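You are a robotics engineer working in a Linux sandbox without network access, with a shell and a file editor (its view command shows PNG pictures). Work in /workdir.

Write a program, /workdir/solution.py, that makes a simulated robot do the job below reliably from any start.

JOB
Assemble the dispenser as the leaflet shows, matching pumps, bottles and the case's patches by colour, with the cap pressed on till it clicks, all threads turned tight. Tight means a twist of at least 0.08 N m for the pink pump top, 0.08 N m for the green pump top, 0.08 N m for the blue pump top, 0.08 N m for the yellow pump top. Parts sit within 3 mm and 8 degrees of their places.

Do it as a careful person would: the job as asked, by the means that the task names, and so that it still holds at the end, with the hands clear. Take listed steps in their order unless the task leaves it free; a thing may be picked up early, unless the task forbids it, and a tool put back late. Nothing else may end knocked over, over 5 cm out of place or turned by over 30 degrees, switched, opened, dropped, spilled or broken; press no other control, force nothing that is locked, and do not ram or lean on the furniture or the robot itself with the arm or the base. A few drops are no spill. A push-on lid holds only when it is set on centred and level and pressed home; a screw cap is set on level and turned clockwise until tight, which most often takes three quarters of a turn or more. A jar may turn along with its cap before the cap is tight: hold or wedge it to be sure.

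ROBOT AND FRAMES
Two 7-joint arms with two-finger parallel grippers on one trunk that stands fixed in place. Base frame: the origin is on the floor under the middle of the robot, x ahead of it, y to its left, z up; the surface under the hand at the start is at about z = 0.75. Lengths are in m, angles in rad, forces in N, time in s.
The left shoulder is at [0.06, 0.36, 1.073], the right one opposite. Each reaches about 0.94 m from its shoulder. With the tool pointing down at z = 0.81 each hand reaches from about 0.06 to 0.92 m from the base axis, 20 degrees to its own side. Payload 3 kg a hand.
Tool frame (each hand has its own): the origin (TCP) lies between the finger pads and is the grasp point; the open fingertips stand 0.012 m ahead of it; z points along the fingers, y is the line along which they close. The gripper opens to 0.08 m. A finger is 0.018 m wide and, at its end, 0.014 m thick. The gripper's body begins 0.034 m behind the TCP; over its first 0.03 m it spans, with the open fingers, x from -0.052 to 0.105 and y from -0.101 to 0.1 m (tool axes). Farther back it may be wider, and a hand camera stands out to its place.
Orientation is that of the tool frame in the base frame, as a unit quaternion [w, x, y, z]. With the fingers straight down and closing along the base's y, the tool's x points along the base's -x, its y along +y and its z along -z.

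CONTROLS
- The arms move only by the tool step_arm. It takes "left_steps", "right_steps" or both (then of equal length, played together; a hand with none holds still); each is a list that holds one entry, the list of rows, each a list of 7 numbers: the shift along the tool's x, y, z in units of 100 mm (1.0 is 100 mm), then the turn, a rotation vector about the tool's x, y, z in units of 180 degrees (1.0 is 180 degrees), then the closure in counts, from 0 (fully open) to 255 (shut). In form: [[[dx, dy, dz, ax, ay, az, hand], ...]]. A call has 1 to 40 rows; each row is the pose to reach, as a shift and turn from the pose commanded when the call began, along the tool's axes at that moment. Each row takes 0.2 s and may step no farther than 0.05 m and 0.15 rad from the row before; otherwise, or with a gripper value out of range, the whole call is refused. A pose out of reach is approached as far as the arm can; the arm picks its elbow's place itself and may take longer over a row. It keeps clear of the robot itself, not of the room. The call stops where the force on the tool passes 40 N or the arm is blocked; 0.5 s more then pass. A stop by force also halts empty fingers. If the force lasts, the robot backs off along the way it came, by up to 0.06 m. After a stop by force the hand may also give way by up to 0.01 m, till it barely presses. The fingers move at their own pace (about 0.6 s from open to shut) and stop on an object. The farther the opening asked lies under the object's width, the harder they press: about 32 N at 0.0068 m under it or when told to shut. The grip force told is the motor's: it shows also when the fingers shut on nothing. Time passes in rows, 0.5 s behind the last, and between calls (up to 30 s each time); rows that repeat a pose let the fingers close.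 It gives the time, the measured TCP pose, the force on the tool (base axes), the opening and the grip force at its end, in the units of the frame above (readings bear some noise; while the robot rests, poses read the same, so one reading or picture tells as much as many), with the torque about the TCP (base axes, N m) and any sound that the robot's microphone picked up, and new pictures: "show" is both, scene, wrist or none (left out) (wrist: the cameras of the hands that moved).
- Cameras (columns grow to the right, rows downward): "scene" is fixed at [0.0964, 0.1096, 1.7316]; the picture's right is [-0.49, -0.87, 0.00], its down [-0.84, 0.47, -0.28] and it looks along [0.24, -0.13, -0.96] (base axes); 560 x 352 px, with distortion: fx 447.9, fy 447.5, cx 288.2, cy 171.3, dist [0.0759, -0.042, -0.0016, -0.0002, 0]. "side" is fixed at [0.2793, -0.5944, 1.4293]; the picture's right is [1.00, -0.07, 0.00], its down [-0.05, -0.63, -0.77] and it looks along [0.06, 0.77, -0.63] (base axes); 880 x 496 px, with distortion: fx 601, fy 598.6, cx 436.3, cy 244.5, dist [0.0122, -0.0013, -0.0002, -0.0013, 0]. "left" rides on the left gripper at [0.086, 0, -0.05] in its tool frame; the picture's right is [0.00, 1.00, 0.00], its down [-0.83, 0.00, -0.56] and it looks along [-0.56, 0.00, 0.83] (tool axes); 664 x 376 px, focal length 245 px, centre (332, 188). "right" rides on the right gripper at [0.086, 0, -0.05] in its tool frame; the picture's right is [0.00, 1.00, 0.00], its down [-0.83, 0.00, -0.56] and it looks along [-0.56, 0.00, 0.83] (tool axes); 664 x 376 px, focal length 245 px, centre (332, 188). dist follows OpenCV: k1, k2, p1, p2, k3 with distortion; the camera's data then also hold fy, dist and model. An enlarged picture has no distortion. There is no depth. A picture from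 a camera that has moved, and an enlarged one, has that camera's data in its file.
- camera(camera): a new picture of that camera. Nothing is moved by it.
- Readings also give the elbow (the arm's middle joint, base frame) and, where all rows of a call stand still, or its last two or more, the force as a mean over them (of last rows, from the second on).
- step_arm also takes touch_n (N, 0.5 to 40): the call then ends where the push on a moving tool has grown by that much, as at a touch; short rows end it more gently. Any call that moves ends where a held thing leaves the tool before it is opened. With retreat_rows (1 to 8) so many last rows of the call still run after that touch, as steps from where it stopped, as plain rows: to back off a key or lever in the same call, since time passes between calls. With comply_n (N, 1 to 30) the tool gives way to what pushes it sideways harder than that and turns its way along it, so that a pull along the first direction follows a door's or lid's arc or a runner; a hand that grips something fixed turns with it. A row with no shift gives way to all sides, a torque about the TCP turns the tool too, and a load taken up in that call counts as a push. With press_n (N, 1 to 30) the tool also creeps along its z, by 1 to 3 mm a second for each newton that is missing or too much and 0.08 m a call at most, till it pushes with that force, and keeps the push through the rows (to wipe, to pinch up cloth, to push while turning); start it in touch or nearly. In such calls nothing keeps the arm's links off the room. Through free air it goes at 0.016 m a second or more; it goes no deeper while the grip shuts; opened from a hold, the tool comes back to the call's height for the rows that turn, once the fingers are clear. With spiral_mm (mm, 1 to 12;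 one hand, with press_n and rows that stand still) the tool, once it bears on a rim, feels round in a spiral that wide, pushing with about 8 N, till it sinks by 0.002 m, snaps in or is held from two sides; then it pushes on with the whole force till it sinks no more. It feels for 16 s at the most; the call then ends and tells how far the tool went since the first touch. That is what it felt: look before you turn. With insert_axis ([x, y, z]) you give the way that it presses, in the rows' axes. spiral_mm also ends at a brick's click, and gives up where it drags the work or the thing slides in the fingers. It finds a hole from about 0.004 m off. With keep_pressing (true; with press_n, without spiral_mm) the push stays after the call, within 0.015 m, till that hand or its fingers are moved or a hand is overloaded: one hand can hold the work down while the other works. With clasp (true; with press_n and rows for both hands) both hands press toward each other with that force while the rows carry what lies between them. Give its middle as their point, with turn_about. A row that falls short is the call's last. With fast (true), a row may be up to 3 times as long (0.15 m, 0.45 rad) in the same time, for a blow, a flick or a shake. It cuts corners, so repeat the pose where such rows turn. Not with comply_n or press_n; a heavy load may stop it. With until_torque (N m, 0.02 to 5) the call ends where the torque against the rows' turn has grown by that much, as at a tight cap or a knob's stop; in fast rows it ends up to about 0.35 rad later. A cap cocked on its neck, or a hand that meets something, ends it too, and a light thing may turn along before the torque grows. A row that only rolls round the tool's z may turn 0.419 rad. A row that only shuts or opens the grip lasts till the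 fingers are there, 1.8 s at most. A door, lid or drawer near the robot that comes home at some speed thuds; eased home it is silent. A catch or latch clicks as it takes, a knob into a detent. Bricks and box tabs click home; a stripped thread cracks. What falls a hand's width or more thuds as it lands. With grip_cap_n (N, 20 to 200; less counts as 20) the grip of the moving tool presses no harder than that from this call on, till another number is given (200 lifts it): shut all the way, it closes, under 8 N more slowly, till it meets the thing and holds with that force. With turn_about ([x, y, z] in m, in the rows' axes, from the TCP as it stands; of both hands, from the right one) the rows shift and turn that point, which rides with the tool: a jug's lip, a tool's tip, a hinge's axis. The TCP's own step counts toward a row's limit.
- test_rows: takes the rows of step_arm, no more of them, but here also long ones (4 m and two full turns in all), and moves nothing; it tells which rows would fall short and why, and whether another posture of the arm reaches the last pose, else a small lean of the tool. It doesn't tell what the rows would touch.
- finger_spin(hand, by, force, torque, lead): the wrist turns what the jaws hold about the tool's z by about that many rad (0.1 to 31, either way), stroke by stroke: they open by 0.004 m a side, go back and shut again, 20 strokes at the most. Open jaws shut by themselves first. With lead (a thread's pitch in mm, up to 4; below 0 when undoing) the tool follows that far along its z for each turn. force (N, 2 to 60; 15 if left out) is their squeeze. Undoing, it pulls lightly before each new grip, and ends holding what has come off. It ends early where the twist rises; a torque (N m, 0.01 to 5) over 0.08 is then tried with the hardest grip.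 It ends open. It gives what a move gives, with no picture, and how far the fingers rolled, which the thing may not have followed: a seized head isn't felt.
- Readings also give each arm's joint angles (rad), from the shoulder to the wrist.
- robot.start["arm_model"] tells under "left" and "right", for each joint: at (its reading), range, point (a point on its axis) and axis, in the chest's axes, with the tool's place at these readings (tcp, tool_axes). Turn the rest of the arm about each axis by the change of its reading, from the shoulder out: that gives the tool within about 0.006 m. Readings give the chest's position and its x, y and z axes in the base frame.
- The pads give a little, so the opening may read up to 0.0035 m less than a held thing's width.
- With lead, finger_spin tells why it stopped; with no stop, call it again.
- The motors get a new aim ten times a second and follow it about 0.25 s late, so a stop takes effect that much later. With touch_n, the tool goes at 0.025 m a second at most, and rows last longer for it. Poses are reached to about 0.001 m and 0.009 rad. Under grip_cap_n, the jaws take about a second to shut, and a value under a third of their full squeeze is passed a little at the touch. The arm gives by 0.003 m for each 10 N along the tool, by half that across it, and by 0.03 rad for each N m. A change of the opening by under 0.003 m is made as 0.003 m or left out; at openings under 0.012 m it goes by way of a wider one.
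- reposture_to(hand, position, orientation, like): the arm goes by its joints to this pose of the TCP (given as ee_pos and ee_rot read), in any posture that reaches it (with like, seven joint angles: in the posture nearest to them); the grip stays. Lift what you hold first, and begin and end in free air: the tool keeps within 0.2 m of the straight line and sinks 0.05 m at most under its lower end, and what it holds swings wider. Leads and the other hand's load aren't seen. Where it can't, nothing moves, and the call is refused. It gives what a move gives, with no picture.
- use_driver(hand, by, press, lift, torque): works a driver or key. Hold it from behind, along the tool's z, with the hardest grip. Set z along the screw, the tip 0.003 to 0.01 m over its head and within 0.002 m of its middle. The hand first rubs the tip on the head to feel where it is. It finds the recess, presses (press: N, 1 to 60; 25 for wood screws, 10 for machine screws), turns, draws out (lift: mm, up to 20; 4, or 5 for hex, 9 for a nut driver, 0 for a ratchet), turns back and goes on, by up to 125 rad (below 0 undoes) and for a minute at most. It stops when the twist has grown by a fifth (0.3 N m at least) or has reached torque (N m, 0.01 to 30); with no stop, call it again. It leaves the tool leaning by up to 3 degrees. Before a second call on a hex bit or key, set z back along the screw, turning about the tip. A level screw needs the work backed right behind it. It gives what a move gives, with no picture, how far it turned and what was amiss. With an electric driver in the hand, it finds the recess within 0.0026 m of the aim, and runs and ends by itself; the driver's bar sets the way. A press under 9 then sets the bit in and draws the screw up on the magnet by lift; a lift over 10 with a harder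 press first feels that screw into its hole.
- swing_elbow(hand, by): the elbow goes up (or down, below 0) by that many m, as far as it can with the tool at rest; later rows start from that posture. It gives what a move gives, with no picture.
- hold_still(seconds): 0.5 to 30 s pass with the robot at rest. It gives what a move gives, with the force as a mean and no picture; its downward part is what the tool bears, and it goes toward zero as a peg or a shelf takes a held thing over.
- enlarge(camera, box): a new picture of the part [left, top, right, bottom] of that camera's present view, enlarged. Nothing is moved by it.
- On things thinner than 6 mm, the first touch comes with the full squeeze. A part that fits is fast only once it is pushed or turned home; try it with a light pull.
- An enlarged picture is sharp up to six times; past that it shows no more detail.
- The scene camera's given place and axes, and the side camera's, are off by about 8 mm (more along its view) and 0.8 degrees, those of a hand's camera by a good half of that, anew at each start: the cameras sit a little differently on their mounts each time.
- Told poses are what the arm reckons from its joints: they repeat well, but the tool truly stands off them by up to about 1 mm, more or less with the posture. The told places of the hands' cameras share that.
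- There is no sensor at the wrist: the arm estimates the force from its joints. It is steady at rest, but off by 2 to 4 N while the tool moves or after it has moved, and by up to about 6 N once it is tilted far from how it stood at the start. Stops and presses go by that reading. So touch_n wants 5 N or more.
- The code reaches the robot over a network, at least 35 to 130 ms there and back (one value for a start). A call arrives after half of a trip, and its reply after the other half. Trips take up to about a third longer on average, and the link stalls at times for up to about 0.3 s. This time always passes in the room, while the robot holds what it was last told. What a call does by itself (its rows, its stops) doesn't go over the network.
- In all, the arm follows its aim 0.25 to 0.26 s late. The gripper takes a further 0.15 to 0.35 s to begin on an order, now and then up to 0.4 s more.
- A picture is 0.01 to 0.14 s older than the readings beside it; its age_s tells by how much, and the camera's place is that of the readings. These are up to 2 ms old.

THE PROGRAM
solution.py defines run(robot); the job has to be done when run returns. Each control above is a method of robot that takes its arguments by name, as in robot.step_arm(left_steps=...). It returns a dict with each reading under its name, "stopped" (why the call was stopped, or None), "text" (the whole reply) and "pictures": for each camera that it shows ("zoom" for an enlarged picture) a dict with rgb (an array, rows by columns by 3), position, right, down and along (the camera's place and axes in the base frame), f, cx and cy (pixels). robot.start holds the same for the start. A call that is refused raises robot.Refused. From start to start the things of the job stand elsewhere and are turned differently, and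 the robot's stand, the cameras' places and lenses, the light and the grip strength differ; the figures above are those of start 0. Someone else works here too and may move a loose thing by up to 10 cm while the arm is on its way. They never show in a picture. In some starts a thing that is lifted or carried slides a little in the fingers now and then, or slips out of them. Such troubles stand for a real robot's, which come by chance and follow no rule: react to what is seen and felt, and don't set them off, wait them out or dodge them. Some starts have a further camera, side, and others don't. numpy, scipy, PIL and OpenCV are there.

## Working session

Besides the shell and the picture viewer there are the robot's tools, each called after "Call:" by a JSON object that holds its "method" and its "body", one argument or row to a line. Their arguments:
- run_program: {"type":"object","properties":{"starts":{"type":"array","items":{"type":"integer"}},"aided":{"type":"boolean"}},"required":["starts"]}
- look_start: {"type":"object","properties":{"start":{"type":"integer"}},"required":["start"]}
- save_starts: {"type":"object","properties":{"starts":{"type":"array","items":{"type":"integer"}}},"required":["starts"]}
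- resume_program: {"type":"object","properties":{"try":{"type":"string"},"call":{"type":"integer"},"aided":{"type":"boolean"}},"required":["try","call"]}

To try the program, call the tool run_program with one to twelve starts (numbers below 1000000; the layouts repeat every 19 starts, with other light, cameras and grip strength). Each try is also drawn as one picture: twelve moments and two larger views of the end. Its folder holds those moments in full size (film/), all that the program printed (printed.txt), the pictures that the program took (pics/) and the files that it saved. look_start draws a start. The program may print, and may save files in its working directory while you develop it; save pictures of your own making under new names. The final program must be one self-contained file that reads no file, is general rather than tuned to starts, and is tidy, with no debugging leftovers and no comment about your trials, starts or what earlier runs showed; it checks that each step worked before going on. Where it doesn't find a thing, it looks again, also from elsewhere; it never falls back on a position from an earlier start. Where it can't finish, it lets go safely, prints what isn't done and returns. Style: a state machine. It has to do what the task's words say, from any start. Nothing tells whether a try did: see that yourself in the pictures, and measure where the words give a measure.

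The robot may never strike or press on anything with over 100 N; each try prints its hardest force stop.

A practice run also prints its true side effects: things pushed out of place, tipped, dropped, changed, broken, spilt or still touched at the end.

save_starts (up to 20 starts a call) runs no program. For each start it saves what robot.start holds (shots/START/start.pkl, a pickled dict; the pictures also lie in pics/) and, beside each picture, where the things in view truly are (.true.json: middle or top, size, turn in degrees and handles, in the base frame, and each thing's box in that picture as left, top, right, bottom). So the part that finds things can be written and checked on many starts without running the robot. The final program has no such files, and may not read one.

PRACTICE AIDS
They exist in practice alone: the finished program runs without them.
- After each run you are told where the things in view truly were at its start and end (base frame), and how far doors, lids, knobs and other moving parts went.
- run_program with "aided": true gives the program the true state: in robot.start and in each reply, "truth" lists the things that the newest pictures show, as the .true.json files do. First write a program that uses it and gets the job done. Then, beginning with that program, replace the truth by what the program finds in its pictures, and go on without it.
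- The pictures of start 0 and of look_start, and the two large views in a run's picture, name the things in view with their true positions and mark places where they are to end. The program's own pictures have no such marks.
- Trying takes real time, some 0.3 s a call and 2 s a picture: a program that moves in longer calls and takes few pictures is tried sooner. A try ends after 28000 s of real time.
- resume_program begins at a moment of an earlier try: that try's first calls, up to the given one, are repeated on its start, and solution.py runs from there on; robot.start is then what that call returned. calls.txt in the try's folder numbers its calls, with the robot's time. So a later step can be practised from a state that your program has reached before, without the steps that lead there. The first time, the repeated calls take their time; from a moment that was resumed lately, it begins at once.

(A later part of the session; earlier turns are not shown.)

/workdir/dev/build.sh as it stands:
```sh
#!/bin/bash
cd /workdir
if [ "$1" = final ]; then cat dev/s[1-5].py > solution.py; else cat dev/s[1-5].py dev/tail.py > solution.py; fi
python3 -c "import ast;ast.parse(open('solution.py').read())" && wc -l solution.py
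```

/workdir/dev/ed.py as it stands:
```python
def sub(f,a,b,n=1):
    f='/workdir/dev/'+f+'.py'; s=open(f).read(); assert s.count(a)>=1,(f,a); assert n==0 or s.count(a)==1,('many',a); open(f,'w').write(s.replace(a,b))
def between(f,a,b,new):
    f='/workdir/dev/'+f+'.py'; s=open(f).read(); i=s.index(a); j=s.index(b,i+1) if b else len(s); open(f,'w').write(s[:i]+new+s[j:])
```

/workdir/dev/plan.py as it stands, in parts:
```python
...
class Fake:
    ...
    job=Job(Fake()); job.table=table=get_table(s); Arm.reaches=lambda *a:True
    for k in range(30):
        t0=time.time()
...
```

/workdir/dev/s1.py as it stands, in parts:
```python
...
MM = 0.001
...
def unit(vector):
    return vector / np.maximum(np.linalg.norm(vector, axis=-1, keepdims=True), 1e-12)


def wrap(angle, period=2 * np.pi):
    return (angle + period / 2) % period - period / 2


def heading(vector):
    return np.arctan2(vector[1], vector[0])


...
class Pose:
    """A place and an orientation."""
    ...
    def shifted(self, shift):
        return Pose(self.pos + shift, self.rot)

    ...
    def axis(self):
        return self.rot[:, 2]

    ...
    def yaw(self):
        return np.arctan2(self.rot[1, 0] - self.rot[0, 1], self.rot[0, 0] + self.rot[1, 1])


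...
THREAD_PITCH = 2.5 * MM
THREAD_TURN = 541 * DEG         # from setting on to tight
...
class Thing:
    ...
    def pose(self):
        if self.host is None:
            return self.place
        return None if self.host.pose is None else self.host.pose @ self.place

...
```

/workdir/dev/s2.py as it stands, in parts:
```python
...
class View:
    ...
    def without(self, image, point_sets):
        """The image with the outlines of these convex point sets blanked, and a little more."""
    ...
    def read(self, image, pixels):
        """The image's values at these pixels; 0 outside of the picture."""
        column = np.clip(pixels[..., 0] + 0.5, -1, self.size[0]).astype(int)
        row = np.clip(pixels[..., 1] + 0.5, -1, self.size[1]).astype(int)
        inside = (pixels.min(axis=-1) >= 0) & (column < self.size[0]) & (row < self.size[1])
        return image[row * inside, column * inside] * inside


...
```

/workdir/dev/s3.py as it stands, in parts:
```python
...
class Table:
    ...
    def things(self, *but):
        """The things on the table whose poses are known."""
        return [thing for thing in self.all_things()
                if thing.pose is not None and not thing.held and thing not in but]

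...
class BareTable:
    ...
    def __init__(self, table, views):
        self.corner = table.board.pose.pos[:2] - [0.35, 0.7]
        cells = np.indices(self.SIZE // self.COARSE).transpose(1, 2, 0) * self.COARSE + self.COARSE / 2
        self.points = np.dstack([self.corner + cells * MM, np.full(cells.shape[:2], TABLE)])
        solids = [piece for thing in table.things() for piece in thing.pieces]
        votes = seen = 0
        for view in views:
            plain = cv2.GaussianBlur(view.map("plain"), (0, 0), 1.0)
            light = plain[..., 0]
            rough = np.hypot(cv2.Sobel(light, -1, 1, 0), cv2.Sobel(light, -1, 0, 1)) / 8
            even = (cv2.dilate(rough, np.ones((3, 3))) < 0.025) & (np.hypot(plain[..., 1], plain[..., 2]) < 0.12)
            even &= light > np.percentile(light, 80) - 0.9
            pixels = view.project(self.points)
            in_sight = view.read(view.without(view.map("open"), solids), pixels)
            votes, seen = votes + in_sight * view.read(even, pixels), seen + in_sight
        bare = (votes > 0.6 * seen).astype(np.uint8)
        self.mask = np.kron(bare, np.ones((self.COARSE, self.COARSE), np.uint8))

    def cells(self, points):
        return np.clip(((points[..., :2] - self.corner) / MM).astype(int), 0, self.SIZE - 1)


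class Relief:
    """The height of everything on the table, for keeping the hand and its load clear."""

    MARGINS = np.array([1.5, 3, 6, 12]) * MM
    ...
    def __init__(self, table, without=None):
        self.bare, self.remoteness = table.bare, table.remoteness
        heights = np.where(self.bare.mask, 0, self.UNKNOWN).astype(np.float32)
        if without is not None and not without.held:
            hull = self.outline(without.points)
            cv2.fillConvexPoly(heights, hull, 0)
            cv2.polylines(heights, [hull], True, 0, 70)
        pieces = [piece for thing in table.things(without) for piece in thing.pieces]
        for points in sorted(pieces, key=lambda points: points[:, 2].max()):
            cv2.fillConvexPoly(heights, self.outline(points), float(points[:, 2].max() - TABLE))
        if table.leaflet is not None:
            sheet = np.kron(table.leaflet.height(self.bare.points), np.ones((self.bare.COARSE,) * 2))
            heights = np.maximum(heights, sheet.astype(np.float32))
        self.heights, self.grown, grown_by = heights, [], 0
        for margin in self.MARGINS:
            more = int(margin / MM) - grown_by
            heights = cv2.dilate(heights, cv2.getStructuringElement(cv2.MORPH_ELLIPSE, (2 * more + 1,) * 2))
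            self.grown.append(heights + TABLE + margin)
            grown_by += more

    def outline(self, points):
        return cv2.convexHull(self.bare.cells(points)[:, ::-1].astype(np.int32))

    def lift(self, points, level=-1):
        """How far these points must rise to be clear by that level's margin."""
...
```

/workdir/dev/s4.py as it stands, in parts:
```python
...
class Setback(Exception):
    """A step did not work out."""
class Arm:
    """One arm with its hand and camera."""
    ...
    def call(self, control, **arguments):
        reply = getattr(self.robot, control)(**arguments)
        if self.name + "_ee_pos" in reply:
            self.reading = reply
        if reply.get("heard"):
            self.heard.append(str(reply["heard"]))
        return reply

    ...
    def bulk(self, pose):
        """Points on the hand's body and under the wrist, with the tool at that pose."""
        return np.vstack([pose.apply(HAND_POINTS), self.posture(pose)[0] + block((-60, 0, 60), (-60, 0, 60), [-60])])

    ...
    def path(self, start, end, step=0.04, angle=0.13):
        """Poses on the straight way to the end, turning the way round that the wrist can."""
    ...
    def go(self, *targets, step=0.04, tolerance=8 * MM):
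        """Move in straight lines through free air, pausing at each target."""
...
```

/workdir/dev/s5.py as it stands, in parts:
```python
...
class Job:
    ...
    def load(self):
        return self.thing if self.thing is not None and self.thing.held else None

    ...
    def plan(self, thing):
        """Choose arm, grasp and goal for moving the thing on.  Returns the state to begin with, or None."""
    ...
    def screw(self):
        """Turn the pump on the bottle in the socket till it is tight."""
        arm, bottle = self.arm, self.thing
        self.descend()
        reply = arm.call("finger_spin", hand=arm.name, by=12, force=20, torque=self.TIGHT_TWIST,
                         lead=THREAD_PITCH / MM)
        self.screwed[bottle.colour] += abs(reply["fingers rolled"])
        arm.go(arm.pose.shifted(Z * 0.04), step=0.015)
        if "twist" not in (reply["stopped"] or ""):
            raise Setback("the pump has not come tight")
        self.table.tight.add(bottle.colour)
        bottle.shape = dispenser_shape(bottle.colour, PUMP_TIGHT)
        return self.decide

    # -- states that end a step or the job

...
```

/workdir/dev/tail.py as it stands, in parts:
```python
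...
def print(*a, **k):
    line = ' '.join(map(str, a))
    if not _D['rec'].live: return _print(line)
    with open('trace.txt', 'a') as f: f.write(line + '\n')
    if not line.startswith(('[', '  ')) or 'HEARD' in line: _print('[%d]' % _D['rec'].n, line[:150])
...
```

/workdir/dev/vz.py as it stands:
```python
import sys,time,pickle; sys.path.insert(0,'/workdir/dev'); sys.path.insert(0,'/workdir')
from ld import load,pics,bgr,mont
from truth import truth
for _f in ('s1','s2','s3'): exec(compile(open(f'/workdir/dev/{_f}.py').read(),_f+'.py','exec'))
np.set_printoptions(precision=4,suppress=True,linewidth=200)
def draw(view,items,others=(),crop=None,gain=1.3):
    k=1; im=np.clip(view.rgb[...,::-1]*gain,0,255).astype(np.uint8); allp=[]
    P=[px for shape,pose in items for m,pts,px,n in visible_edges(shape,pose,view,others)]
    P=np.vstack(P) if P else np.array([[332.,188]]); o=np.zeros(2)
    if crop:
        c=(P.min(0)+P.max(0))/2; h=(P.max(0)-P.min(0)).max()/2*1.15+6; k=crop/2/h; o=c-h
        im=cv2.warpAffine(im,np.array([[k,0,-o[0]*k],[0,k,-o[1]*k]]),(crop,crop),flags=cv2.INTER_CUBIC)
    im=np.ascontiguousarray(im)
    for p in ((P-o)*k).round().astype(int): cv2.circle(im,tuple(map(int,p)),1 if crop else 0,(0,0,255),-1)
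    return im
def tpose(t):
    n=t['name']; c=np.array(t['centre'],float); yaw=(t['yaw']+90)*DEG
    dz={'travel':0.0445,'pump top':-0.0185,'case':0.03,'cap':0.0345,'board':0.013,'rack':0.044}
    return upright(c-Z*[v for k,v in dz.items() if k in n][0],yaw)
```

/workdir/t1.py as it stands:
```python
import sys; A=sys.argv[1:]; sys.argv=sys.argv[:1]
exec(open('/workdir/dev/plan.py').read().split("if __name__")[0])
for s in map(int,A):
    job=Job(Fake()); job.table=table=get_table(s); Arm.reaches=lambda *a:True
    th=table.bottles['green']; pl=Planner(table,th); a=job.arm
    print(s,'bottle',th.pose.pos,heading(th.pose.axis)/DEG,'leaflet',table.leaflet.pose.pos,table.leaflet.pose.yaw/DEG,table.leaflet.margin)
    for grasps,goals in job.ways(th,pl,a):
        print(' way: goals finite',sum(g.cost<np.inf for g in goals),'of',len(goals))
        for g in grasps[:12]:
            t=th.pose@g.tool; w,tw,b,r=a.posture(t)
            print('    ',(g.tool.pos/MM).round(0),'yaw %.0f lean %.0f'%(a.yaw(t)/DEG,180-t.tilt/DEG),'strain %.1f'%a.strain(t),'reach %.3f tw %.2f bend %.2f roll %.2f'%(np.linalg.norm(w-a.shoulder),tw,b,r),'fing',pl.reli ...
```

```bash
cd /workdir; export OMP_NUM_THREADS=1 OPENBLAS_NUM_THREADS=1; cat > t2.py <<'E'
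import sys; sys.argv=sys.argv[:1]
exec(open('/workdir/dev/plan.py').read().split("if __name__")[0])
D=sum([pickle.load(open(f'/workdir/runs/016_start{s}/reach.pkl','rb')) for s in (0,1,2)],[])
a=Arm(Fake(),'left')
def posture(self,pose,k):
    offset = forearm = outward = unit((pose.pos - self.shoulder) * [1, 1, 0])
    for _ in range(4):
        offset = forearm + k*outward
        offset = unit(offset - (offset @ pose.axis) * pose.axis)
        wrist = pose.pos - self.HAND_LENGTH * pose.axis - self.HAND_OFFSET * offset
        out = wrist - self.shoulder
        reach, outward = np.linalg.norm(out), unit(out * [1, 1, 0])
        cosine = (self.FOREARM ** 2 + reach ** 2 - self.UPPER_ARM ** 2) / (2 * self.FOREARM * reach)
        slope = np.arcsin(out[2] / reach) - np.arccos(np.clip(cosine, -1, 1)) - self.FOREARM_DIP
        forearm = outward * np.cos(slope) + Z * np.sin(slope)
    across=np.cross(Z,outward)
    return wrist, np.arctan2(pose.axis@np.cross(across,forearm),pose.axis@forearm), np.arcsin(pose.axis@across)
def tab(a,ea,b,eb,m,na,nb):
    print(na,'\\',nb,' '.join('%7.2f'%x for x in eb[:-1]))
    for lo,hi in zip(ea,ea[1:]):
        print('%8.2f     '%lo,' '.join('%3d/%-3d'%(S[k].sum(),k.sum()) if k.sum() else '       ' for l2,h2 in zip(eb,eb[1:]) for k in [m&(a>=lo)&(a<hi)&(b>=l2)&(b<h2)]))
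for k in (0.7,):
    R=[]
    for pos,rot,pitch,n,short,text in D:
        p=Pose(pos,rot); w,b,l=posture(a,p,k); pr=a.yaw(p)-heading(pos-a.shoulder)
        R.append((np.linalg.norm(w-a.shoulder),np.linalg.norm((w-a.shoulder)[:2]),b,l,pr-a.roll_middle,pos[0],pos[1],bool(short)))
    reach,hor,b,l,pr,x,y,S=np.array(R,float).T
    ok=(x>0.34)|(y>-0.1)
    tab(b,np.arange(-1.35,0.9,0.15),hor,[-1,.1,.15,.18,.21,.24,.27,.3,.35,.45,.7],ok&(reach<0.69),'inplane','hor')
    tab(reach,np.arange(0.67,0.76,0.01),abs(l),np.arange(0,1.1,0.2),ok,'reach','lat')
    tab(pr,np.array([-3.2,-3,-2.8,-2.6,-2.3,-2,-1,0,1,2,2.3,2.6,2.8,3,3.2]),l,np.arange(-1,1.1,0.25),ok&(hor>0.23)&(reach<0.7)&(b>-0.7),'roll','lat')
E
python3 t2.py
```

```text
inplane \ hor   -1.00    0.10    0.15    0.18    0.21    0.24    0.27    0.30    0.35    0.45
   -1.35                                                                                     
   -1.20                2/2                                                                  
   -1.05                        2/2     1/1     1/1     1/1                                  
   -0.90                3/3     3/3     3/4     4/8     1/1             3/6                  
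   -0.75                6/6     3/3     4/4     1/6     6/10    3/12    2/14    1/7          
   -0.60                4/4     5/5     2/3     3/11    0/13    1/10    0/13    0/44    0/6  
   -0.45                6/6     6/6     6/8     5/13    3/6     0/12    0/25    0/50    0/38 
   -0.30                8/8     9/9     5/13    2/9     1/4     0/6     0/15    0/33    0/55 
   -0.15                2/2     8/14    4/12    0/15    2/13    0/7     0/15    0/31    0/47 
   -0.00                4/4     6/10    1/7     1/6     0/12    0/23    0/28    0/43    0/47 
    0.15                1/1     2/2     1/10    1/17    0/20    0/21    0/43    0/56    1/52 
    0.30                3/3     3/6     1/8     1/21    0/19    0/21    0/43    0/88    0/83 
    0.45                        0/1     1/2     1/4     1/7     1/15    0/22    0/71    0/149
    0.60                        0/1     0/1     0/1     0/8     0/10    1/19    0/53    0/143
reach \ lat    0.00    0.20    0.40    0.60    0.80
    0.67        0/17    0/10    0/2     0/7     0/1  
    0.68        0/14    0/4     0/8     0/4          
    0.69        0/17    0/13    0/6     0/8     0/1  
    0.70        0/17    1/9     1/8     0/6     0/1  
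    0.71        1/14    1/7     1/7     0/7          
    0.72       11/11    6/6     5/6     3/3     1/2  
    0.73       22/22    8/8     3/3     6/6     2/2  
    0.74        9/9     7/7     7/7     5/5     2/2  
roll \ lat   -1.00   -0.75   -0.50   -0.25    0.00    0.25    0.50    0.75
   -3.20                1/12    1/6     0/7     0/6     0/17                 
   -3.00                0/2     1/21    0/11    0/37    0/12                 
   -2.80                        0/3     1/22    0/39                         
   -2.60                                2/40    2/71                         
   -2.30                                0/60    3/72                         
   -2.00                1/34    3/76    2/55    0/104   0/52    0/39    0/27 
   -1.00        2/73    3/67    0/45    0/19    0/102   0/46    0/64    0/21 
    0.00                0/11    0/35    5/109   1/192   0/32                 
    1.00                0/35    0/72    0/75    3/130   0/41    0/30    0/16 
    2.00        0/9     0/25    0/14    0/6     0/15    0/9     0/17    0/26 
    2.30        0/24    0/14    0/15            0/17    0/11    1/21    1/11 
    2.60        0/26    0/8     0/4     0/3     0/22    0/13    1/25         
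    2.80        0/8     0/7     0/7     0/6     0/14    0/8     0/13         
    3.00                0/15    0/4     0/4     0/18    1/17    0/3          
```

```bash
cd /workdir; export OMP_NUM_THREADS=1 OPENBLAS_NUM_THREADS=1; python3 - <<'E'
exec(open('/workdir/dev/ed.py').read())
between('s4','    def posture(self, pose):','    def bulk(self','''    def posture(self, pose):
        """With the elbow up and the tool at that pose: the wrist's place, and the angles
        by which the tool points off the forearm's line, inward and aside."""
        forearm = outward = unit((pose.pos - self.shoulder) * [1, 1, 0])
        for _ in range(4):
            offset = forearm + 0.7 * outward
            offset = unit(offset - (offset @ pose.axis) * pose.axis)
            wrist = pose.pos - self.HAND_LENGTH * pose.axis - self.HAND_OFFSET * offset
            out = wrist - self.shoulder
            reach, outward = np.linalg.norm(out), unit(out * [1, 1, 0])
            cosine = (self.FOREARM ** 2 + reach ** 2 - self.UPPER_ARM ** 2) / (2 * self.FOREARM * reach)
            slope = np.arcsin(out[2] / reach) - np.arccos(np.clip(cosine, -1, 1)) - self.FOREARM_DIP
            forearm = outward * np.cos(slope) + Z * np.sin(slope)
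        inward = wrap(slope - np.arctan2(pose.axis[2], pose.axis @ outward))
        return wrist, inward, np.arcsin(pose.axis[1] * outward[0] - pose.axis[0] * outward[1])

''')
between('s4','        wrist, twist, bend, roll = self.posture(pose)','    def path(self','''        wrist, inward, aside = self.posture(pose)
        reach, span = np.linalg.norm(wrist - self.shoulder), np.linalg.norm((wrist - self.shoulder)[:2])
        yaw = self.yaw(pose)
        roll = abs(yaw - heading(pose.pos - self.shoulder) - self.roll_middle)
        if span < 0.21 or reach > 0.716 or inward < -0.6 or roll > self.ROLL_RANGE:
            return np.inf
        return (40 * max(0, reach - 0.67) + 25 * max(0, 0.28 - span) + 3 * max(0, 0.2 - inward)
                + 0.8 * abs(aside) + 0.1 * abs(yaw) + max(0, roll - 2.3))

''')
E
sed -i 's/w,tw,b,r=a.posture(t)/w,b,tw=a.posture(t); r=0/' t1.py
sed -i 's/for k in range(30):/for k in range(24):/' dev/plan.py
(python3 dev/plan.py 6 4 5 > o1.txt 2>&1 &) ; python3 dev/plan.py 2 18 12 > o2.txt 2>&1; sleep 10; cut -c1-175 o1.txt o2.txt
```

```text
   move the green bottle                grasp [-6.  0. 66.] open 38 yaw 93 lean 41 -> yaw -85 lean 49 board cost 1.6 1.3 0.9 cpu 0.2
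   move the yellow pump                 grasp [ 0.  0. 17.] open 36 yaw -186 lean 45 -> yaw -83 lean 45 yellow bottle cost 1.5 2.0 2.0 cpu 0.2
   move the yellow bottle to the case   grasp [ 0.  0. 92.] open 36 yaw -39 lean 0 -> yaw 19 lean 0 case cost 0.0 0.1 0.6 cpu 0.6
   move the blue pump                   grasp [ 0.  0. 16.] open 36 yaw -36 lean 15 -> yaw -24 lean 15 blue bottle cost 0.5 0.7 0.9 cpu 0.2
   move the blue bottle to the case     grasp [ 0.  0. 92.] open 36 yaw -85 lean 0 -> yaw 64 lean 0 case cost 0.0 0.1 1.3 cpu 0.6
   move the pink pump                   grasp [ 0.  0. 17.] open 36 yaw -36 lean 30 -> yaw 67 lean 30 pink bottle cost 1.0 0.6 1.2 cpu 0.2
   move the pink bottle to the case     grasp [ 0.  0. 92.] open 36 yaw -84 lean 0 -> yaw -26 lean 0 case cost 0.0 0.1 0.5 cpu 0.6
   move the green pump                  grasp [ 0.  0. 17.] open 36 yaw -216 lean 45 -> yaw -114 lean 45 green bottle cost 1.5 2.4 1.5 cpu 0.2
   move the green bottle to the case    grasp [-4. -4. 92.] open 36 yaw -40 lean 0 -> yaw 19 lean 0 case cost 0.5 0.1 1.5 cpu 1.0
   move the cap to the case             grasp [ 0.  0. 54.] open 80 yaw 24 lean 0 -> yaw -26 lean 0 case cost 0.0 0.0 0.2 cpu 0.1
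   move the pink bottle                 grasp [ 0.  0. 92.] open 28 yaw 2 lean 0 -> yaw -32 lean 0 board cost 1.0 0.0 0.1 cpu 0.2
   move the green bottle                grasp [-3.  0. 45.] open 38 yaw 4 lean 0 -> yaw 0 lean 0 [0.3443 0.4372 0.7614] cost 3.0 1.7 3.6 cpu 0.4
   move the green bottle                grasp [-6.  0. 66.] open 38 yaw 0 lean 50 -> yaw -167 lean 40 board cost 1.3 1.3 2.0 cpu 0.1
   move the yellow pump                 grasp [ 0.  0. 14.] open 36 yaw -142 lean 0 -> yaw 45 lean 0 yellow bottle cost 0.0 0.7 0.8 cpu 0.3
   move the yellow bottle to the case   grasp [ 0.  0. 92.] open 36 yaw -31 lean 0 -> yaw -33 lean 0 case cost 0.0 0.3 0.1 cpu 0.7
   move the blue pump                   grasp [ 0.  0. 14.] open 36 yaw -142 lean 0 -> yaw 44 lean 0 blue bottle cost 0.0 0.7 0.6 cpu 0.4
   move the blue bottle to the case     grasp [ 0.  0. 92.] open 36 yaw -47 lean 0 -> yaw -48 lean 0 case cost 0.3 0.1 1.6 cpu 0.7
   move the pink pump                   grasp [ 0.  0. 14.] open 36 yaw 8 lean 0 -> yaw -166 lean 0 pink bottle cost 0.0 0.5 0.8 cpu 0.4
   move the pink bottle to the case     grasp [ 0.  0. 92.] open 36 yaw 13 lean 0 -> yaw 12 lean 0 case cost 0.0 0.0 0.5 cpu 0.9
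   move the green pump                  grasp [ 0.  0. 16.] open 36 yaw -217 lean 15 -> yaw -31 lean 15 green bottle cost 0.5 1.0 0.6 cpu 0.6
   move the green bottle to the case    grasp [-4. -4. 92.] open 36 yaw -122 lean 0 -> yaw -123 lean 0 case cost 0.5 1.4 1.7 cpu 1.3
   move the cap to the case             grasp [ 0.  0. 54.] open 80 yaw -24 lean 0 -> yaw 12 lean 0 case cost 0.0 0.3 0.1 cpu 0.2
   move the green bottle                grasp [-3.  0. 66.] open 38 yaw 61 lean 0 -> yaw 45 lean 0 [0.3307 0.564  0.7614] cost 3.0 0.8 2.7 cpu 0.8
   move the green bottle                grasp [-6.  0. 66.] open 38 yaw 45 lean 50 -> yaw -101 lean 40 board cost 1.3 1.3 1.7 cpu 0.2
   move the yellow pump                 grasp [ 0.  0. 14.] open 36 yaw -114 lean 0 -> yaw 64 lean 0 yellow bottle cost 0.0 0.7 1.3 cpu 0.5
   move the yellow bottle to the case   grasp [ 0.  0. 94.] open 36 yaw -12 lean 15 -> yaw -14 lean 15 case cost 0.5 0.1 0.1 cpu 0.5
   move the blue pump                   grasp [ 0.  0. 14.] open 36 yaw -159 lean 0 -> yaw 21 lean 0 blue bottle cost 0.0 0.8 0.7 cpu 0.3
   move the blue bottle to the case     grasp [-0. -5. 94.] open 36 yaw -100 lean 15 -> yaw -104 lean 15 case cost 1.0 0.4 0.5 cpu 0.7
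   move the pink pump                   grasp [ 0.  0. 14.] open 36 yaw -159 lean 0 -> yaw 20 lean 0 pink bottle cost 0.0 0.8 1.1 cpu 0.5
   move the pink bottle to the case     grasp [ 0.  0. 92.] open 36 yaw -11 lean 0 -> yaw -14 lean 0 case cost 0.0 0.5 0.5 cpu 0.7
   move the green pump                  grasp [ 0.  0. 14.] open 36 yaw -174 lean 0 -> yaw 5 lean 0 green bottle cost 0.0 0.8 1.1 cpu 0.5
   move the green bottle to the case    grasp [-4. -4. 92.] open 36 yaw 34 lean 0 -> yaw 31 lean 0 case cost 0.5 0.7 1.6 cpu 0.9
   move the cap to the case             grasp [ 0.  0. 54.] open 80 yaw -10 lean 12 -> yaw -14 lean 12 case cost 1.9 1.4 0.2 cpu 0.1
   move the blue bottle                 grasp [ 0.  0. 68.] open 40 yaw 29 lean 0 -> yaw -98 lean 0 board cost 0.0 0.1 0.4 cpu 0.3
   move the yellow pump                 grasp [ 0.  0. 14.] open 36 yaw -144 lean 0 -> yaw 22 lean 0 yellow bottle cost 0.0 0.8 0.6 cpu 1.8
   move the yellow bottle to the case   grasp [ 0.  0. 92.] open 36 yaw -54 lean 0 -> yaw -18 lean 0 case cost 0.0 0.1 0.0 cpu 2.1
   move the blue pump                   grasp [ 0.  0. 14.] open 36 yaw 36 lean 0 -> yaw -67 lean 0 blue bottle cost 0.0 0.6 0.8 cpu 1.8
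   move the blue bottle to the case     grasp [ 0.  0. 92.] open 36 yaw -8 lean 0 -> yaw -63 lean 0 case cost 0.0 0.0 1.6 cpu 2.0
   move the green bottle                grasp [-23.   0.  12.] open 0 yaw -172 lean 0 -> yaw -172 lean 0 [0.4697 0.3113 0.7614] cost 0.0 0.4 6.0 cpu 1.0
   move the green bottle                grasp [-3.  0. 25.] open 38 yaw -22 lean 0 -> yaw 45 lean 0 [0.4428 0.3846 0.7614] cost 3.0 1.6 3.2 cpu 0.5
   move the green bottle                grasp [-6.  0. 66.] open 38 yaw 45 lean 37 -> yaw -98 lean 53 board cost 1.8 0.8 1.0 cpu 0.2
   move the pink pump                   grasp [ 0.  0. 14.] open 36 yaw 21 lean 0 -> yaw -82 lean 0 pink bottle cost 0.0 0.5 0.8 cpu 0.5
   move the pink bottle to the case     grasp [-5.  1. 92.] open 36 yaw 67 lean 0 -> yaw 12 lean 0 case cost 1.1 0.3 0.1 cpu 0.8
   move the green pump                  grasp [ 0.  0. 14.] open 36 yaw 6 lean 0 -> yaw -97 lean 0 green bottle cost 0.0 0.5 0.8 cpu 0.4
   move the green bottle to the case    grasp [-4. -4. 92.] open 36 yaw -53 lean 0 -> yaw -108 lean 0 case cost 0.5 0.1 1.7 cpu 1.0
   move the cap to the case             grasp [ 0.  0. 54.] open 80 yaw 8 lean 0 -> yaw 27 lean 0 case cost 0.0 1.3 0.1 cpu 0.1
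   move the blue bottle                 grasp [-23.   0.  45.] open 0 yaw -15 lean 0 -> yaw -15 lean 0 [0.472  0.1331 0.7614] cost 0.0 0.5 4.8 cpu 1.1
   move the blue bottle                 grasp [-3.  0. 66.] open 38 yaw -105 lean 0 -> yaw 0 lean 0 [0.5101 0.5214 0.7614] cost 3.0 1.4 2.4 cpu 0.6
   move the blue bottle                 grasp [-6.  0. 66.] open 38 yaw 0 lean 45 -> yaw -150 lean 45 [0.5546 0.5214 0.75  ] cost 1.5 1.3 0.4 cpu 0.3
   move the blue bottle                 grasp [ 0.  0. 68.] open 40 yaw 30 lean 0 -> yaw 88 lean 0 board cost 0.0 0.1 0.8 cpu 0.2
   move the yellow pump                 grasp [ 0.  0. 14.] open 36 yaw 19 lean 0 -> yaw -151 lean 0 yellow bottle cost 0.0 0.5 0.8 cpu 0.3
   move the yellow bottle to the case   grasp [ 0.  0. 92.] open 36 yaw -2 lean 0 -> yaw -3 lean 0 case cost 0.0 0.1 0.0 cpu 0.6
   move the blue pump                   grasp [ 0.  0. 14.] open 36 yaw 34 lean 0 -> yaw -136 lean 0 blue bottle cost 0.0 0.6 0.7 cpu 0.3
   move the blue bottle to the case     grasp [-3. -4. 92.] open 36 yaw 58 lean 0 -> yaw 57 lean 0 case cost 0.8 0.1 0.6 cpu 0.6
   move the pink pump                   grasp [ 0.  0. 14.] open 36 yaw 4 lean 0 -> yaw -165 lean 0 pink bottle cost 0.0 0.5 0.8 cpu 0.4
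   move the pink bottle to the case     grasp [ 0.  0. 92.] open 36 yaw -1 lean 0 -> yaw -3 lean 0 case cost 0.0 0.0 0.5 cpu 0.6
   move the green pump                  grasp [ 0.  0. 14.] open 36 yaw 19 lean 0 -> yaw -153 lean 0 green bottle cost 0.0 0.5 0.8 cpu 0.4
   move the green bottle to the case    grasp [-4. -4. 92.] open 36 yaw 41 lean 0 -> yaw 42 lean 0 case cost 0.5 0.1 1.6 cpu 0.8
   move the cap to the case             grasp [ 0.  0. 54.] open 80 yaw -34 lean 0 -> yaw -3 lean 0 case cost 0.0 0.1 0.1 cpu 0.1
   move the green bottle                grasp [-3.  0. 45.] open 38 yaw 63 lean 0 -> yaw 0 lean 0 [0.5049 0.491  0.7614] cost 3.0 0.6 2.3 cpu 0.6
   move the green bottle                grasp [-3.  0. 45.] open 38 yaw 0 lean 0 -> yaw 0 lean 0 [0.5049 0.581  0.7614] cost 3.0 0.5 2.5 cpu 0.5
   move the green bottle                grasp [-6.  0. 66.] open 38 yaw 0 lean 41 -> yaw -150 lean 49 [0.5494 0.581  0.75  ] cost 1.6 3.2 1.0 cpu 0.2
   move the green bottle                grasp [ 0.  0. 68.] open 40 yaw 30 lean 0 -> yaw -96 lean 0 board cost 0.0 0.1 0.4 cpu 0.2
   move the yellow pump                 grasp [ 0.  0. 14.] open 36 yaw 34 lean 0 -> yaw -142 lean 0 yellow bottle cost 0.0 0.6 0.8 cpu 0.3
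   move the yellow bottle to the case   grasp [ 0.  0. 92.] open 36 yaw -8 lean 0 -> yaw -0 lean 0 case cost 0.0 0.1 0.0 cpu 0.5
   move the blue pump                   grasp [ 0.  0. 14.] open 36 yaw 19 lean 0 -> yaw -156 lean 0 blue bottle cost 0.0 0.5 0.8 cpu 0.2
   move the blue bottle to the case     grasp [-4. -4. 92.] open 36 yaw 38 lean 0 -> yaw 45 lean 0 case cost 0.5 0.1 1.6 cpu 0.7
   move the pink pump                   grasp [ 0.  0. 14.] open 36 yaw 19 lean 0 -> yaw -156 lean 0 pink bottle cost 0.0 0.5 0.8 cpu 0.4
   move the pink bottle to the case     grasp [ 0.  0. 92.] open 36 yaw -7 lean 0 -> yaw -0 lean 0 case cost 0.0 0.0 0.5 cpu 0.5
   move the green pump                  grasp [ 0.  0. 14.] open 36 yaw 19 lean 0 -> yaw -155 lean 0 green bottle cost 0.0 0.5 0.8 cpu 0.3
   move the green bottle to the case    grasp [-4. -4. 92.] open 36 yaw 39 lean 0 -> yaw 45 lean 0 case cost 0.5 0.1 1.6 cpu 0.8
   move the cap to the case             grasp [ 0.  0. 54.] open 80 yaw -35 lean 14 -> yaw -0 lean 0 case cost 0.0 1.0 0.1 cpu 0.1
```

```bash
cd /workdir; export OMP_NUM_THREADS=1 OPENBLAS_NUM_THREADS=1; python3 - <<'E'
exec(open('/workdir/dev/ed.py').read())
sub('s3','''        self.mask = np.kron(bare, np.ones((self.COARSE, self.COARSE), np.uint8))

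''','''        self.mask = np.kron(bare, np.ones((self.COARSE, self.COARSE), np.uint8))
        for thing in table.things(table.board, table.rack):     # what they hide or shade is bare, too
            cv2.fillConvexPoly(self.mask, self.outline(thing.points), 1)
            cv2.polylines(self.mask, [self.outline(thing.points)], True, 1, 70)

''')
sub('s3','''0, self.SIZE - 1)

''','''0, self.SIZE - 1)

    def outline(self, points):
        return cv2.convexHull(self.cells(points)[:, ::-1].astype(np.int32))

''')
between('s3','        if without is not None and not without.held:','        pieces = [piece for thing in table.things(without)','')
sub('s3','cv2.fillConvexPoly(heights, self.outline(points), float','cv2.fillConvexPoly(heights, self.bare.outline(points), float')
sub('s3','''    def outline(self, points):
        return cv2.convexHull(self.bare.cells(points)[:, ::-1].astype(np.int32))

''','')
between('s5','        reply = arm.call("finger_spin"','        self.table.tight.add','''        reply = arm.call("finger_spin", hand=arm.name, by=12, force=20, torque=self.TIGHT_TWIST,
                         lead=THREAD_PITCH / MM)
        self.screwed[bottle.colour] += abs(reply["fingers rolled"])
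        if "twist" not in (reply["stopped"] or ""):
            raise Setback("the pump has not come tight")
        if self.screwed[bottle.colour] < 0.7 * THREAD_TURN:
            arm.call("finger_spin", hand=arm.name, by=-0.5 - self.screwed.pop(bottle.colour), force=30,
                     lead=-THREAD_PITCH / MM)
            raise Setback("the pump jammed early, and is turned back")
        arm.go(arm.pose.shifted(Z * 0.04), step=0.015)
''')
E
dev/build.sh; (FRESH=1 python3 dev/plan.py 12 > o1.txt 2>&1 &) ; FRESH=1 python3 dev/plan.py 18 > o2.txt 2>&1; sleep 3; grep -h "bottle   \|SET\|Err\|line" o1.txt o2.txt | cut -c1-175
```

```text
1964 solution.py
   move the green bottle                grasp [-3.  0. 45.] open 38 yaw 63 lean 0 -> yaw 0 lean 0 [0.5049 0.491  0.7614] cost 3.0 0.6 2.3 cpu 0.6
   move the green bottle                grasp [-6.  0. 66.] open 38 yaw 0 lean 50 -> yaw -186 lean 40 board cost 1.3 1.3 1.8 cpu 0.1
   move the blue bottle                 grasp [-23.   0.  45.] open 0 yaw -15 lean 0 -> yaw -15 lean 0 [0.472  0.1331 0.7614] cost 0.0 0.5 4.8 cpu 1.2
   move the blue bottle                 grasp [-3.  0. 66.] open 38 yaw -105 lean 0 -> yaw 0 lean 0 [0.5101 0.5514 0.7614] cost 3.0 1.4 2.4 cpu 0.6
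   move the blue bottle                 grasp [-6.  0. 66.] open 38 yaw 0 lean 45 -> yaw -150 lean 45 [0.5246 0.5514 0.75  ] cost 1.5 1.4 0.3 cpu 0.3
   move the blue bottle                 grasp [ 0.  0. 68.] open 40 yaw 30 lean 0 -> yaw 88 lean 0 board cost 0.0 0.1 0.8 cpu 0.2
```

Call:
{"method": "run_program", "body": {
  "starts": [42,44,43,50],
  "aided": true
}}

```text
start 42: the program ran to its end; ended at 730 s after 388 calls; force stops 0; side effects: none; picture: runs/017_start42/film.png
truly, at the start (base frame, m): dispenser case middle [0.415, -0.06, 0.78], turned -78.0 degrees; pink travel bottle middle [0.393, 0.115, 0.806], turned 49.0 degrees; green travel bottle middle [0.436, 0.221, 0.762], turned -150.0 degrees; blue travel bottle middle [0.376, 0.047, 0.806], turned -77.0 degrees; yellow travel bottle middle [0.352, 0.152, 0.806], turned -77.0 degrees; pink pump top middle [0.372, -0.21, 0.819], turned -82.0 degrees; green pump top middle [0.386, -0.317, 0.819], turned -82.0 degrees; blue pump top middle [0.365, -0.157, 0.819], turned -82.0 degrees; yellow pump top middle [0.379, -0.264, 0.819], turned -82.0 degrees; dispenser cap middle [0.259, 0.064, 0.796], turned 156.0 degrees; hand soap pump middle [0.726, -0.236, 0.937], slid to -0.0 (shut 0.0, open 0.013); hand soap bottle collar middle [0.734, -0.243, 0.836], turned -132.0 degrees; hand soap bottle middle [0.734, -0.243, 0.828], turned -132.0 degrees; round cap middle [0.733, -0.149, 0.829], turned -82.0 degrees; leather pouch middle [0.753, 0.048, 0.789]; pointed cap middle [0.727, -0.115, 0.841], turned -90.0 degrees
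truly, at the end (base frame, m): dispenser case middle [0.417, -0.061, 0.78], turned -79.0 degrees; pink travel bottle middle [0.401, -0.05, 0.797], turned 10.0 degrees; green travel bottle middle [0.406, -0.076, 0.797], turned -170.0 degrees; blue travel bottle middle [0.432, -0.071, 0.797], turned -79.0 degrees; yellow travel bottle middle [0.427, -0.045, 0.797], turned -79.0 degrees; pink pump top middle [0.401, -0.05, 0.813], turned -79.0 degrees; green pump top middle [0.406, -0.076, 0.813], turned -79.0 degrees; blue pump top middle [0.431, -0.071, 0.813], turned -77.0 degrees; yellow pump top middle [0.426, -0.046, 0.813], turned -72.0 degrees; dispenser cap middle [0.417, -0.061, 0.835], turned -169.0 degrees; dispenser leaflet middle [0.565, -0.06, 0.883], turned -90.0 degrees; pump rack middle [0.376, -0.237, 0.794], turned -82.0 degrees; bottle board middle [0.319, 0.117, 0.763], turned -78.0 degrees; pointed cap middle [0.727, -0.115, 0.841], turned -90.0 degrees; hand soap pump middle [0.726, -0.236, 0.937], slid to -0.0 (shut 0.0, open 0.013); right desk drawer middle [0.39, -0.053, 0.649], slid to 0.0 (shut 0.0, open 0.35)
truly, parts that move: hand soap pump slides from 0 (shut) to 13 (open) mm: -0 at the start, -0 to -0 on the way, -0 at the end; sprayer button slides from 0 (shut) to 4 (open) mm: -0 at the start, -0 to -0 on the way, -0 at the end; right desk drawer slides from 0 (shut) to 350 (open) mm: 0 at the start, 0 to 0 on the way, 0 at the end; left desk drawer slides from 0 (shut) to 350 (open) mm: 0 at the start, 0 to 0 on the way, 0 at the end
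[309] Setback (screw the green pump tight): the pump has not come tight
[384]       HEARD snap call 384
[388] The dispenser is assembled.
[388] END calls 388 t=730 r=1280

start 44: the program ran to its end; ended at 1102 s after 659 calls; force stops 0; side effects: none; picture: runs/017_start44/film.png
truly, at the start (base frame, m): dispenser case middle [0.73, 0.0, 0.78], turned -116.0 degrees; pink travel bottle middle [0.723, 0.153, 0.806], turned -85.0 degrees; green travel bottle middle [0.668, 0.356, 0.762], turned 149.0 degrees; blue travel bottle middle [0.728, 0.099, 0.806], turned -85.0 degrees; yellow travel bottle middle [0.719, 0.206, 0.806], turned -85.0 degrees; pink pump top middle [0.716, -0.162, 0.819], turned -96.0 degrees; green pump top middle [0.705, -0.27, 0.819], turned -96.0 degrees; blue pump top middle [0.721, -0.109, 0.819], turned -96.0 degrees; yellow pump top middle [0.71, -0.216, 0.819], turned -96.0 degrees; dispenser cap middle [0.66, 0.138, 0.796], turned 114.0 degrees; pump rack middle [0.713, -0.189, 0.794], turned -96.0 degrees; bottle board middle [0.681, 0.176, 0.763], turned -85.0 degrees
truly, at the end (base frame, m): dispenser case middle [0.734, 0.0, 0.78], turned -117.0 degrees; pink travel bottle middle [0.728, 0.018, 0.797], turned 63.0 degrees; green travel bottle middle [0.711, 0.26, 0.806], turned 92.0 degrees; blue travel bottle middle [0.74, -0.017, 0.797], turned 63.0 degrees; yellow travel bottle middle [0.751, 0.005, 0.797], turned 154.0 degrees; pink pump top middle [0.728, 0.017, 0.813], turned -31.0 degrees; green pump top middle [0.651, -0.007, 0.76], turned -154.0 degrees; blue pump top middle [0.739, -0.017, 0.813], turned -121.0 degrees; yellow pump top middle [0.751, 0.006, 0.813], turned -119.0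 degrees; dispenser cap middle [0.641, 0.184, 0.796], turned 113.0 degrees; bottle board middle [0.675, 0.178, 0.763], turned -87.0 degrees; crumpled tissue middle [0.972, 0.319, 0.757], its own corners [[0.905, 0.332, 0.76], [0.958, 0.254, 0.758], [1.038, 0.299, 0.756], [1.003, 0.386, 0.755]], 74% lying open; dispenser leaflet middle [0.912, 0.0, 0.883], turned -90.0 degrees; hair tie middle [1.035, 0.415, 0.752]; hair tie crimp middle [1.033, 0.43, 0.752], turned 134.0 degrees; tissue middle [0.958, 0.529, 0.754], its own corners [[0.91, 0.629, 0.75], [0.879, 0.443, 0.754], [0.938, 0.512, 0.761], [1.047, 0.604, 0.751]], 85% lying open
truly, parts that move: right desk drawer slides from 0 (shut) to 350 (open) mm: 0 at the start, 0 to 0 on the way, 0 at the end; left desk drawer slides from 0 (shut) to 350 (open) mm: 0 at the start, 0 to 0 on the way, 0 at the end; hand soap pump slides from 0 (shut) to 13 (open) mm: -0 at the start, -0 to -0 on the way, -0 at the end
[198] Setback (move the pink pump): the pink bottle is not where it was
[214] Setback (move the pink pump): the pink bottle is not to be seen
[240] Setback (move the pink pump): the pink pump was stopped on its way down
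[264] Setback (move the pink pump): the pink pump was stopped on its way down
[350] Setback (move the pink pump): the pink pump is not where it was
[442] Setback (move the green pump): the green bottle is not where it was
[445] Setback (move the green pump): row 1 steps farther than a row can; nothing moved
[451] Setback (move the green pump): row 1 steps farther than a row can; nothing moved
[494] Setback (move the green pump): the green bottle is not where it was
[522] Setback (move the green pump): the green bottle is not where it was
[571] Setback (move the green pump): the green bottle is not where it was
[596] Setback (move the green pump): the green bottle is not where it was
[609] Setback (move the green pump): the left arm fell short
[627] Setback (move the green pump): row 1 steps farther than a row can; nothing moved
[659] Not done: the green pump is not screwed tight; the green bottle is not in the case; the cap is not pressed on.
[659] END calls 659 t=1102 r=2099

start 43: the program ran to its end; ended at 604 s after 320 calls; force stops 0; side effects: none; picture: runs/017_start43/film.png
truly, at the start (base frame, m): dispenser case middle [0.383, 0.093, 0.78], turned -104.0 degrees; pink travel bottle middle [0.387, 0.241, 0.806], turned -100.0 degrees; green travel bottle middle [0.445, 0.43, 0.762], turned -106.0 degrees; blue travel bottle middle [0.377, 0.188, 0.806], turned -100.0 degrees; yellow travel bottle middle [0.396, 0.295, 0.806], turned -100.0 degrees; pink pump top middle [0.353, -0.075, 0.819], turned -99.0 degrees; green pump top middle [0.337, -0.182, 0.819], turned -99.0 degrees; blue pump top middle [0.361, -0.022, 0.819], turned -99.0 degrees; yellow pump top middle [0.345, -0.129, 0.819], turned -99.0 degrees; dispenser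 cap middle [0.328, 0.366, 0.796], turned 169.0 degrees; dispenser leaflet middle [0.565, 0.09, 0.883], turned -90.0 degrees; hand soap pump middle [0.726, -0.086, 0.937], slid to -0.0 (shut 0.0, open 0.013); pump rack middle [0.349, -0.102, 0.794], turned -99.0 degrees; crumpled tissue middle [0.622, 0.419, 0.757], its own corners [[0.555, 0.432, 0.76], [0.608, 0.355, 0.758], [0.688, 0.399, 0.756], [0.653, 0.486, 0.755]], 74% lying open; bottle board middle [0.352, 0.275, 0.763], turned -100.0 degrees; sprayer button middle [0.795, 0.085, 0.845], slid to -0.0 (shut 0.0, open 0.004)
truly, at the end (base frame, m): dispenser case middle [0.384, 0.092, 0.78], turned -103.0 degrees; pink travel bottle middle [0.374, 0.108, 0.797], turned -103.0 degrees; green travel bottle middle [0.368, 0.083, 0.797], turned -103.0 degrees; blue travel bottle middle [0.393, 0.077, 0.797], turned -103.0 degrees; yellow travel bottle middle [0.4, 0.102, 0.797], turned -103.0 degrees; pink pump top middle [0.373, 0.108, 0.813], turned -101.0 degrees; green pump top middle [0.368, 0.083, 0.813], turned -101.0 degrees; blue pump top middle [0.393, 0.077, 0.813], turned -98.0 degrees; yellow pump top middle [0.399, 0.102, 0.813], turned -105.0 degrees; dispenser cap middle [0.384, 0.092, 0.835], turned 167.0 degrees; dispenser leaflet middle [0.565, 0.09, 0.883], turned -90.0 degrees; pump rack middle [0.349, -0.102, 0.794], turned -99.0 degrees; bottle board middle [0.352, 0.274, 0.763], turned -101.0 degrees; right desk drawer middle [0.39, 0.097, 0.649], slid to 0.0 (shut 0.0, open 0.35); hand soap pump middle [0.726, -0.086, 0.937], slid to -0.0 (shut 0.0, open 0.013); hand soap bottle collar middle [0.734, -0.093, 0.836], turned -132.0 degrees
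truly, parts that move: hand soap pump slides from 0 (shut) to 13 (open) mm: -0 at the start, -0 to -0 on the way, -0 at the end; sprayer button slides from 0 (shut) to 4 (open) mm: -0 at the start, -0 to -0 on the way, -0 at the end; right desk drawer slides from 0 (shut) to 350 (open) mm: 0 at the start, 0 to 0 on the way, 0 at the end; left desk drawer slides from 0 (shut) to 350 (open) mm: 0 at the start, 0 to 0 on the way, 0 at the end
[316]       HEARD snap call 316
[320] The dispenser is assembled.
[320] END calls 320 t=604 r=1095

start 50: the program ran to its end; ended at 1341 s after 725 calls; force stops 0; side effects: none; picture: runs/017_start50/film.png
truly, at the start (base frame, m): dispenser case middle [0.545, 0.078, 0.78], turned -90.0 degrees; pink travel bottle middle [0.517, 0.229, 0.806], turned -96.0 degrees; green travel bottle middle [0.602, 0.41, 0.762], turned -27.0 degrees; blue travel bottle middle [0.511, 0.175, 0.806], turned -96.0 degrees; yellow travel bottle middle [0.523, 0.282, 0.806], turned -96.0 degrees; pink pump top middle [0.493, -0.073, 0.819], turned -101.0 degrees; green pump top middle [0.473, -0.179, 0.819], turned -101.0 degrees; blue pump top middle [0.503, -0.02, 0.819], turned -101.0 degrees; yellow pump top middle [0.483, -0.126, 0.819], turned -101.0 degrees; dispenser cap middle [0.426, 0.372, 0.793], turned 146.0 degrees; pump rack middle [0.489, -0.099, 0.794], turned -101.0 degrees; dispenser leaflet middle [0.689, -0.006, 0.883], turned -91.0 degrees; bottle board middle [0.48, 0.26, 0.763], turned -96.0 degrees; crumpled tissue middle [0.772, 0.419, 0.757], its own corners [[0.705, 0.432, 0.76], [0.758, 0.355, 0.758], [0.838, 0.399, 0.756], [0.803, 0.486, 0.755]], 74% lying open; hand soap pump middle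 [0.876, -0.086, 0.937], slid to -0.0 (shut 0.0, open 0.013); right desk drawer middle [0.54, 0.097, 0.649], slid to 0.0 (shut 0.0, open 0.35)
truly, at the end (base frame, m): dispenser case middle [0.548, 0.078, 0.78], turned -91.0 degrees; pink travel bottle middle [0.535, 0.091, 0.797], turned -91.0 degrees; green travel bottle middle [0.534, 0.065, 0.797], turned 90.0 degrees; blue travel bottle middle [0.561, 0.065, 0.797], turned -91.0 degrees; yellow travel bottle middle [0.561, 0.091, 0.797], turned -91.0 degrees; pink pump top middle [0.534, 0.091, 0.813], turned -89.0 degrees; green pump top middle [0.534, 0.065, 0.813], turned -90.0 degrees; blue pump top middle [0.56, 0.065, 0.813], turned -88.0 degrees; yellow pump top middle [0.561, 0.091, 0.813], turned -85.0 degrees; dispenser cap middle [0.548, 0.078, 0.835], turned 180.0 degrees; dispenser leaflet middle [0.689, -0.006, 0.883], turned -91.0 degrees; pump rack middle [0.489, -0.1, 0.794], turned -101.0 degrees; bottle board middle [0.48, 0.259, 0.763], turned -96.0 degrees; right desk drawer middle [0.54, 0.097, 0.649], slid to 0.0 (shut 0.0, open 0.35); hand soap pump middle [0.876, -0.086, 0.937], slid to -0.0 (shut 0.0, open 0.013); pointed cap middle [0.877, 0.035, 0.841], turned -90.0 degrees
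truly, parts that move: hand soap pump slides from 0 (shut) to 13 (open) mm: -0 at the start, -0 to -0 on the way, -0 at the end; right desk drawer slides from 0 (shut) to 350 (open) mm: 0 at the start, 0 to 0 on the way, 0 at the end; left desk drawer slides from 0 (shut) to 350 (open) mm: 0 at the start, 0 to 0 on the way, 0 at the end
[149] Setback (move the blue pump): the blue bottle is not where it was
[165] Setback (move the blue pump): the blue bottle is not to be seen
[186] Setback (move the blue pump): the blue pump was stopped on its way down
[213] Setback (move the blue pump): the blue pump was stopped on its way down
[334] Setback (move the pink pump): the pink bottle is not where it was
[351] Setback (move the pink pump): the pink bottle is not to be seen
[379] Setback (move the pink pump): the pink pump was stopped on its way down
[403] Setback (move the pink pump): the pink pump was stopped on its way down
[529] Setback (move the green pump): the green bottle is not where it was
[545] Setback (move the green pump): the green bottle is not to be seen
[569] Setback (move the green pump): the green pump was stopped on its way down
[599] Setback (move the green pump): the green pump was stopped on its way down
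[721]       HEARD snap call 721
[725] The dispenser is assembled.
[725] END calls 725 t=1341 r=2411
```

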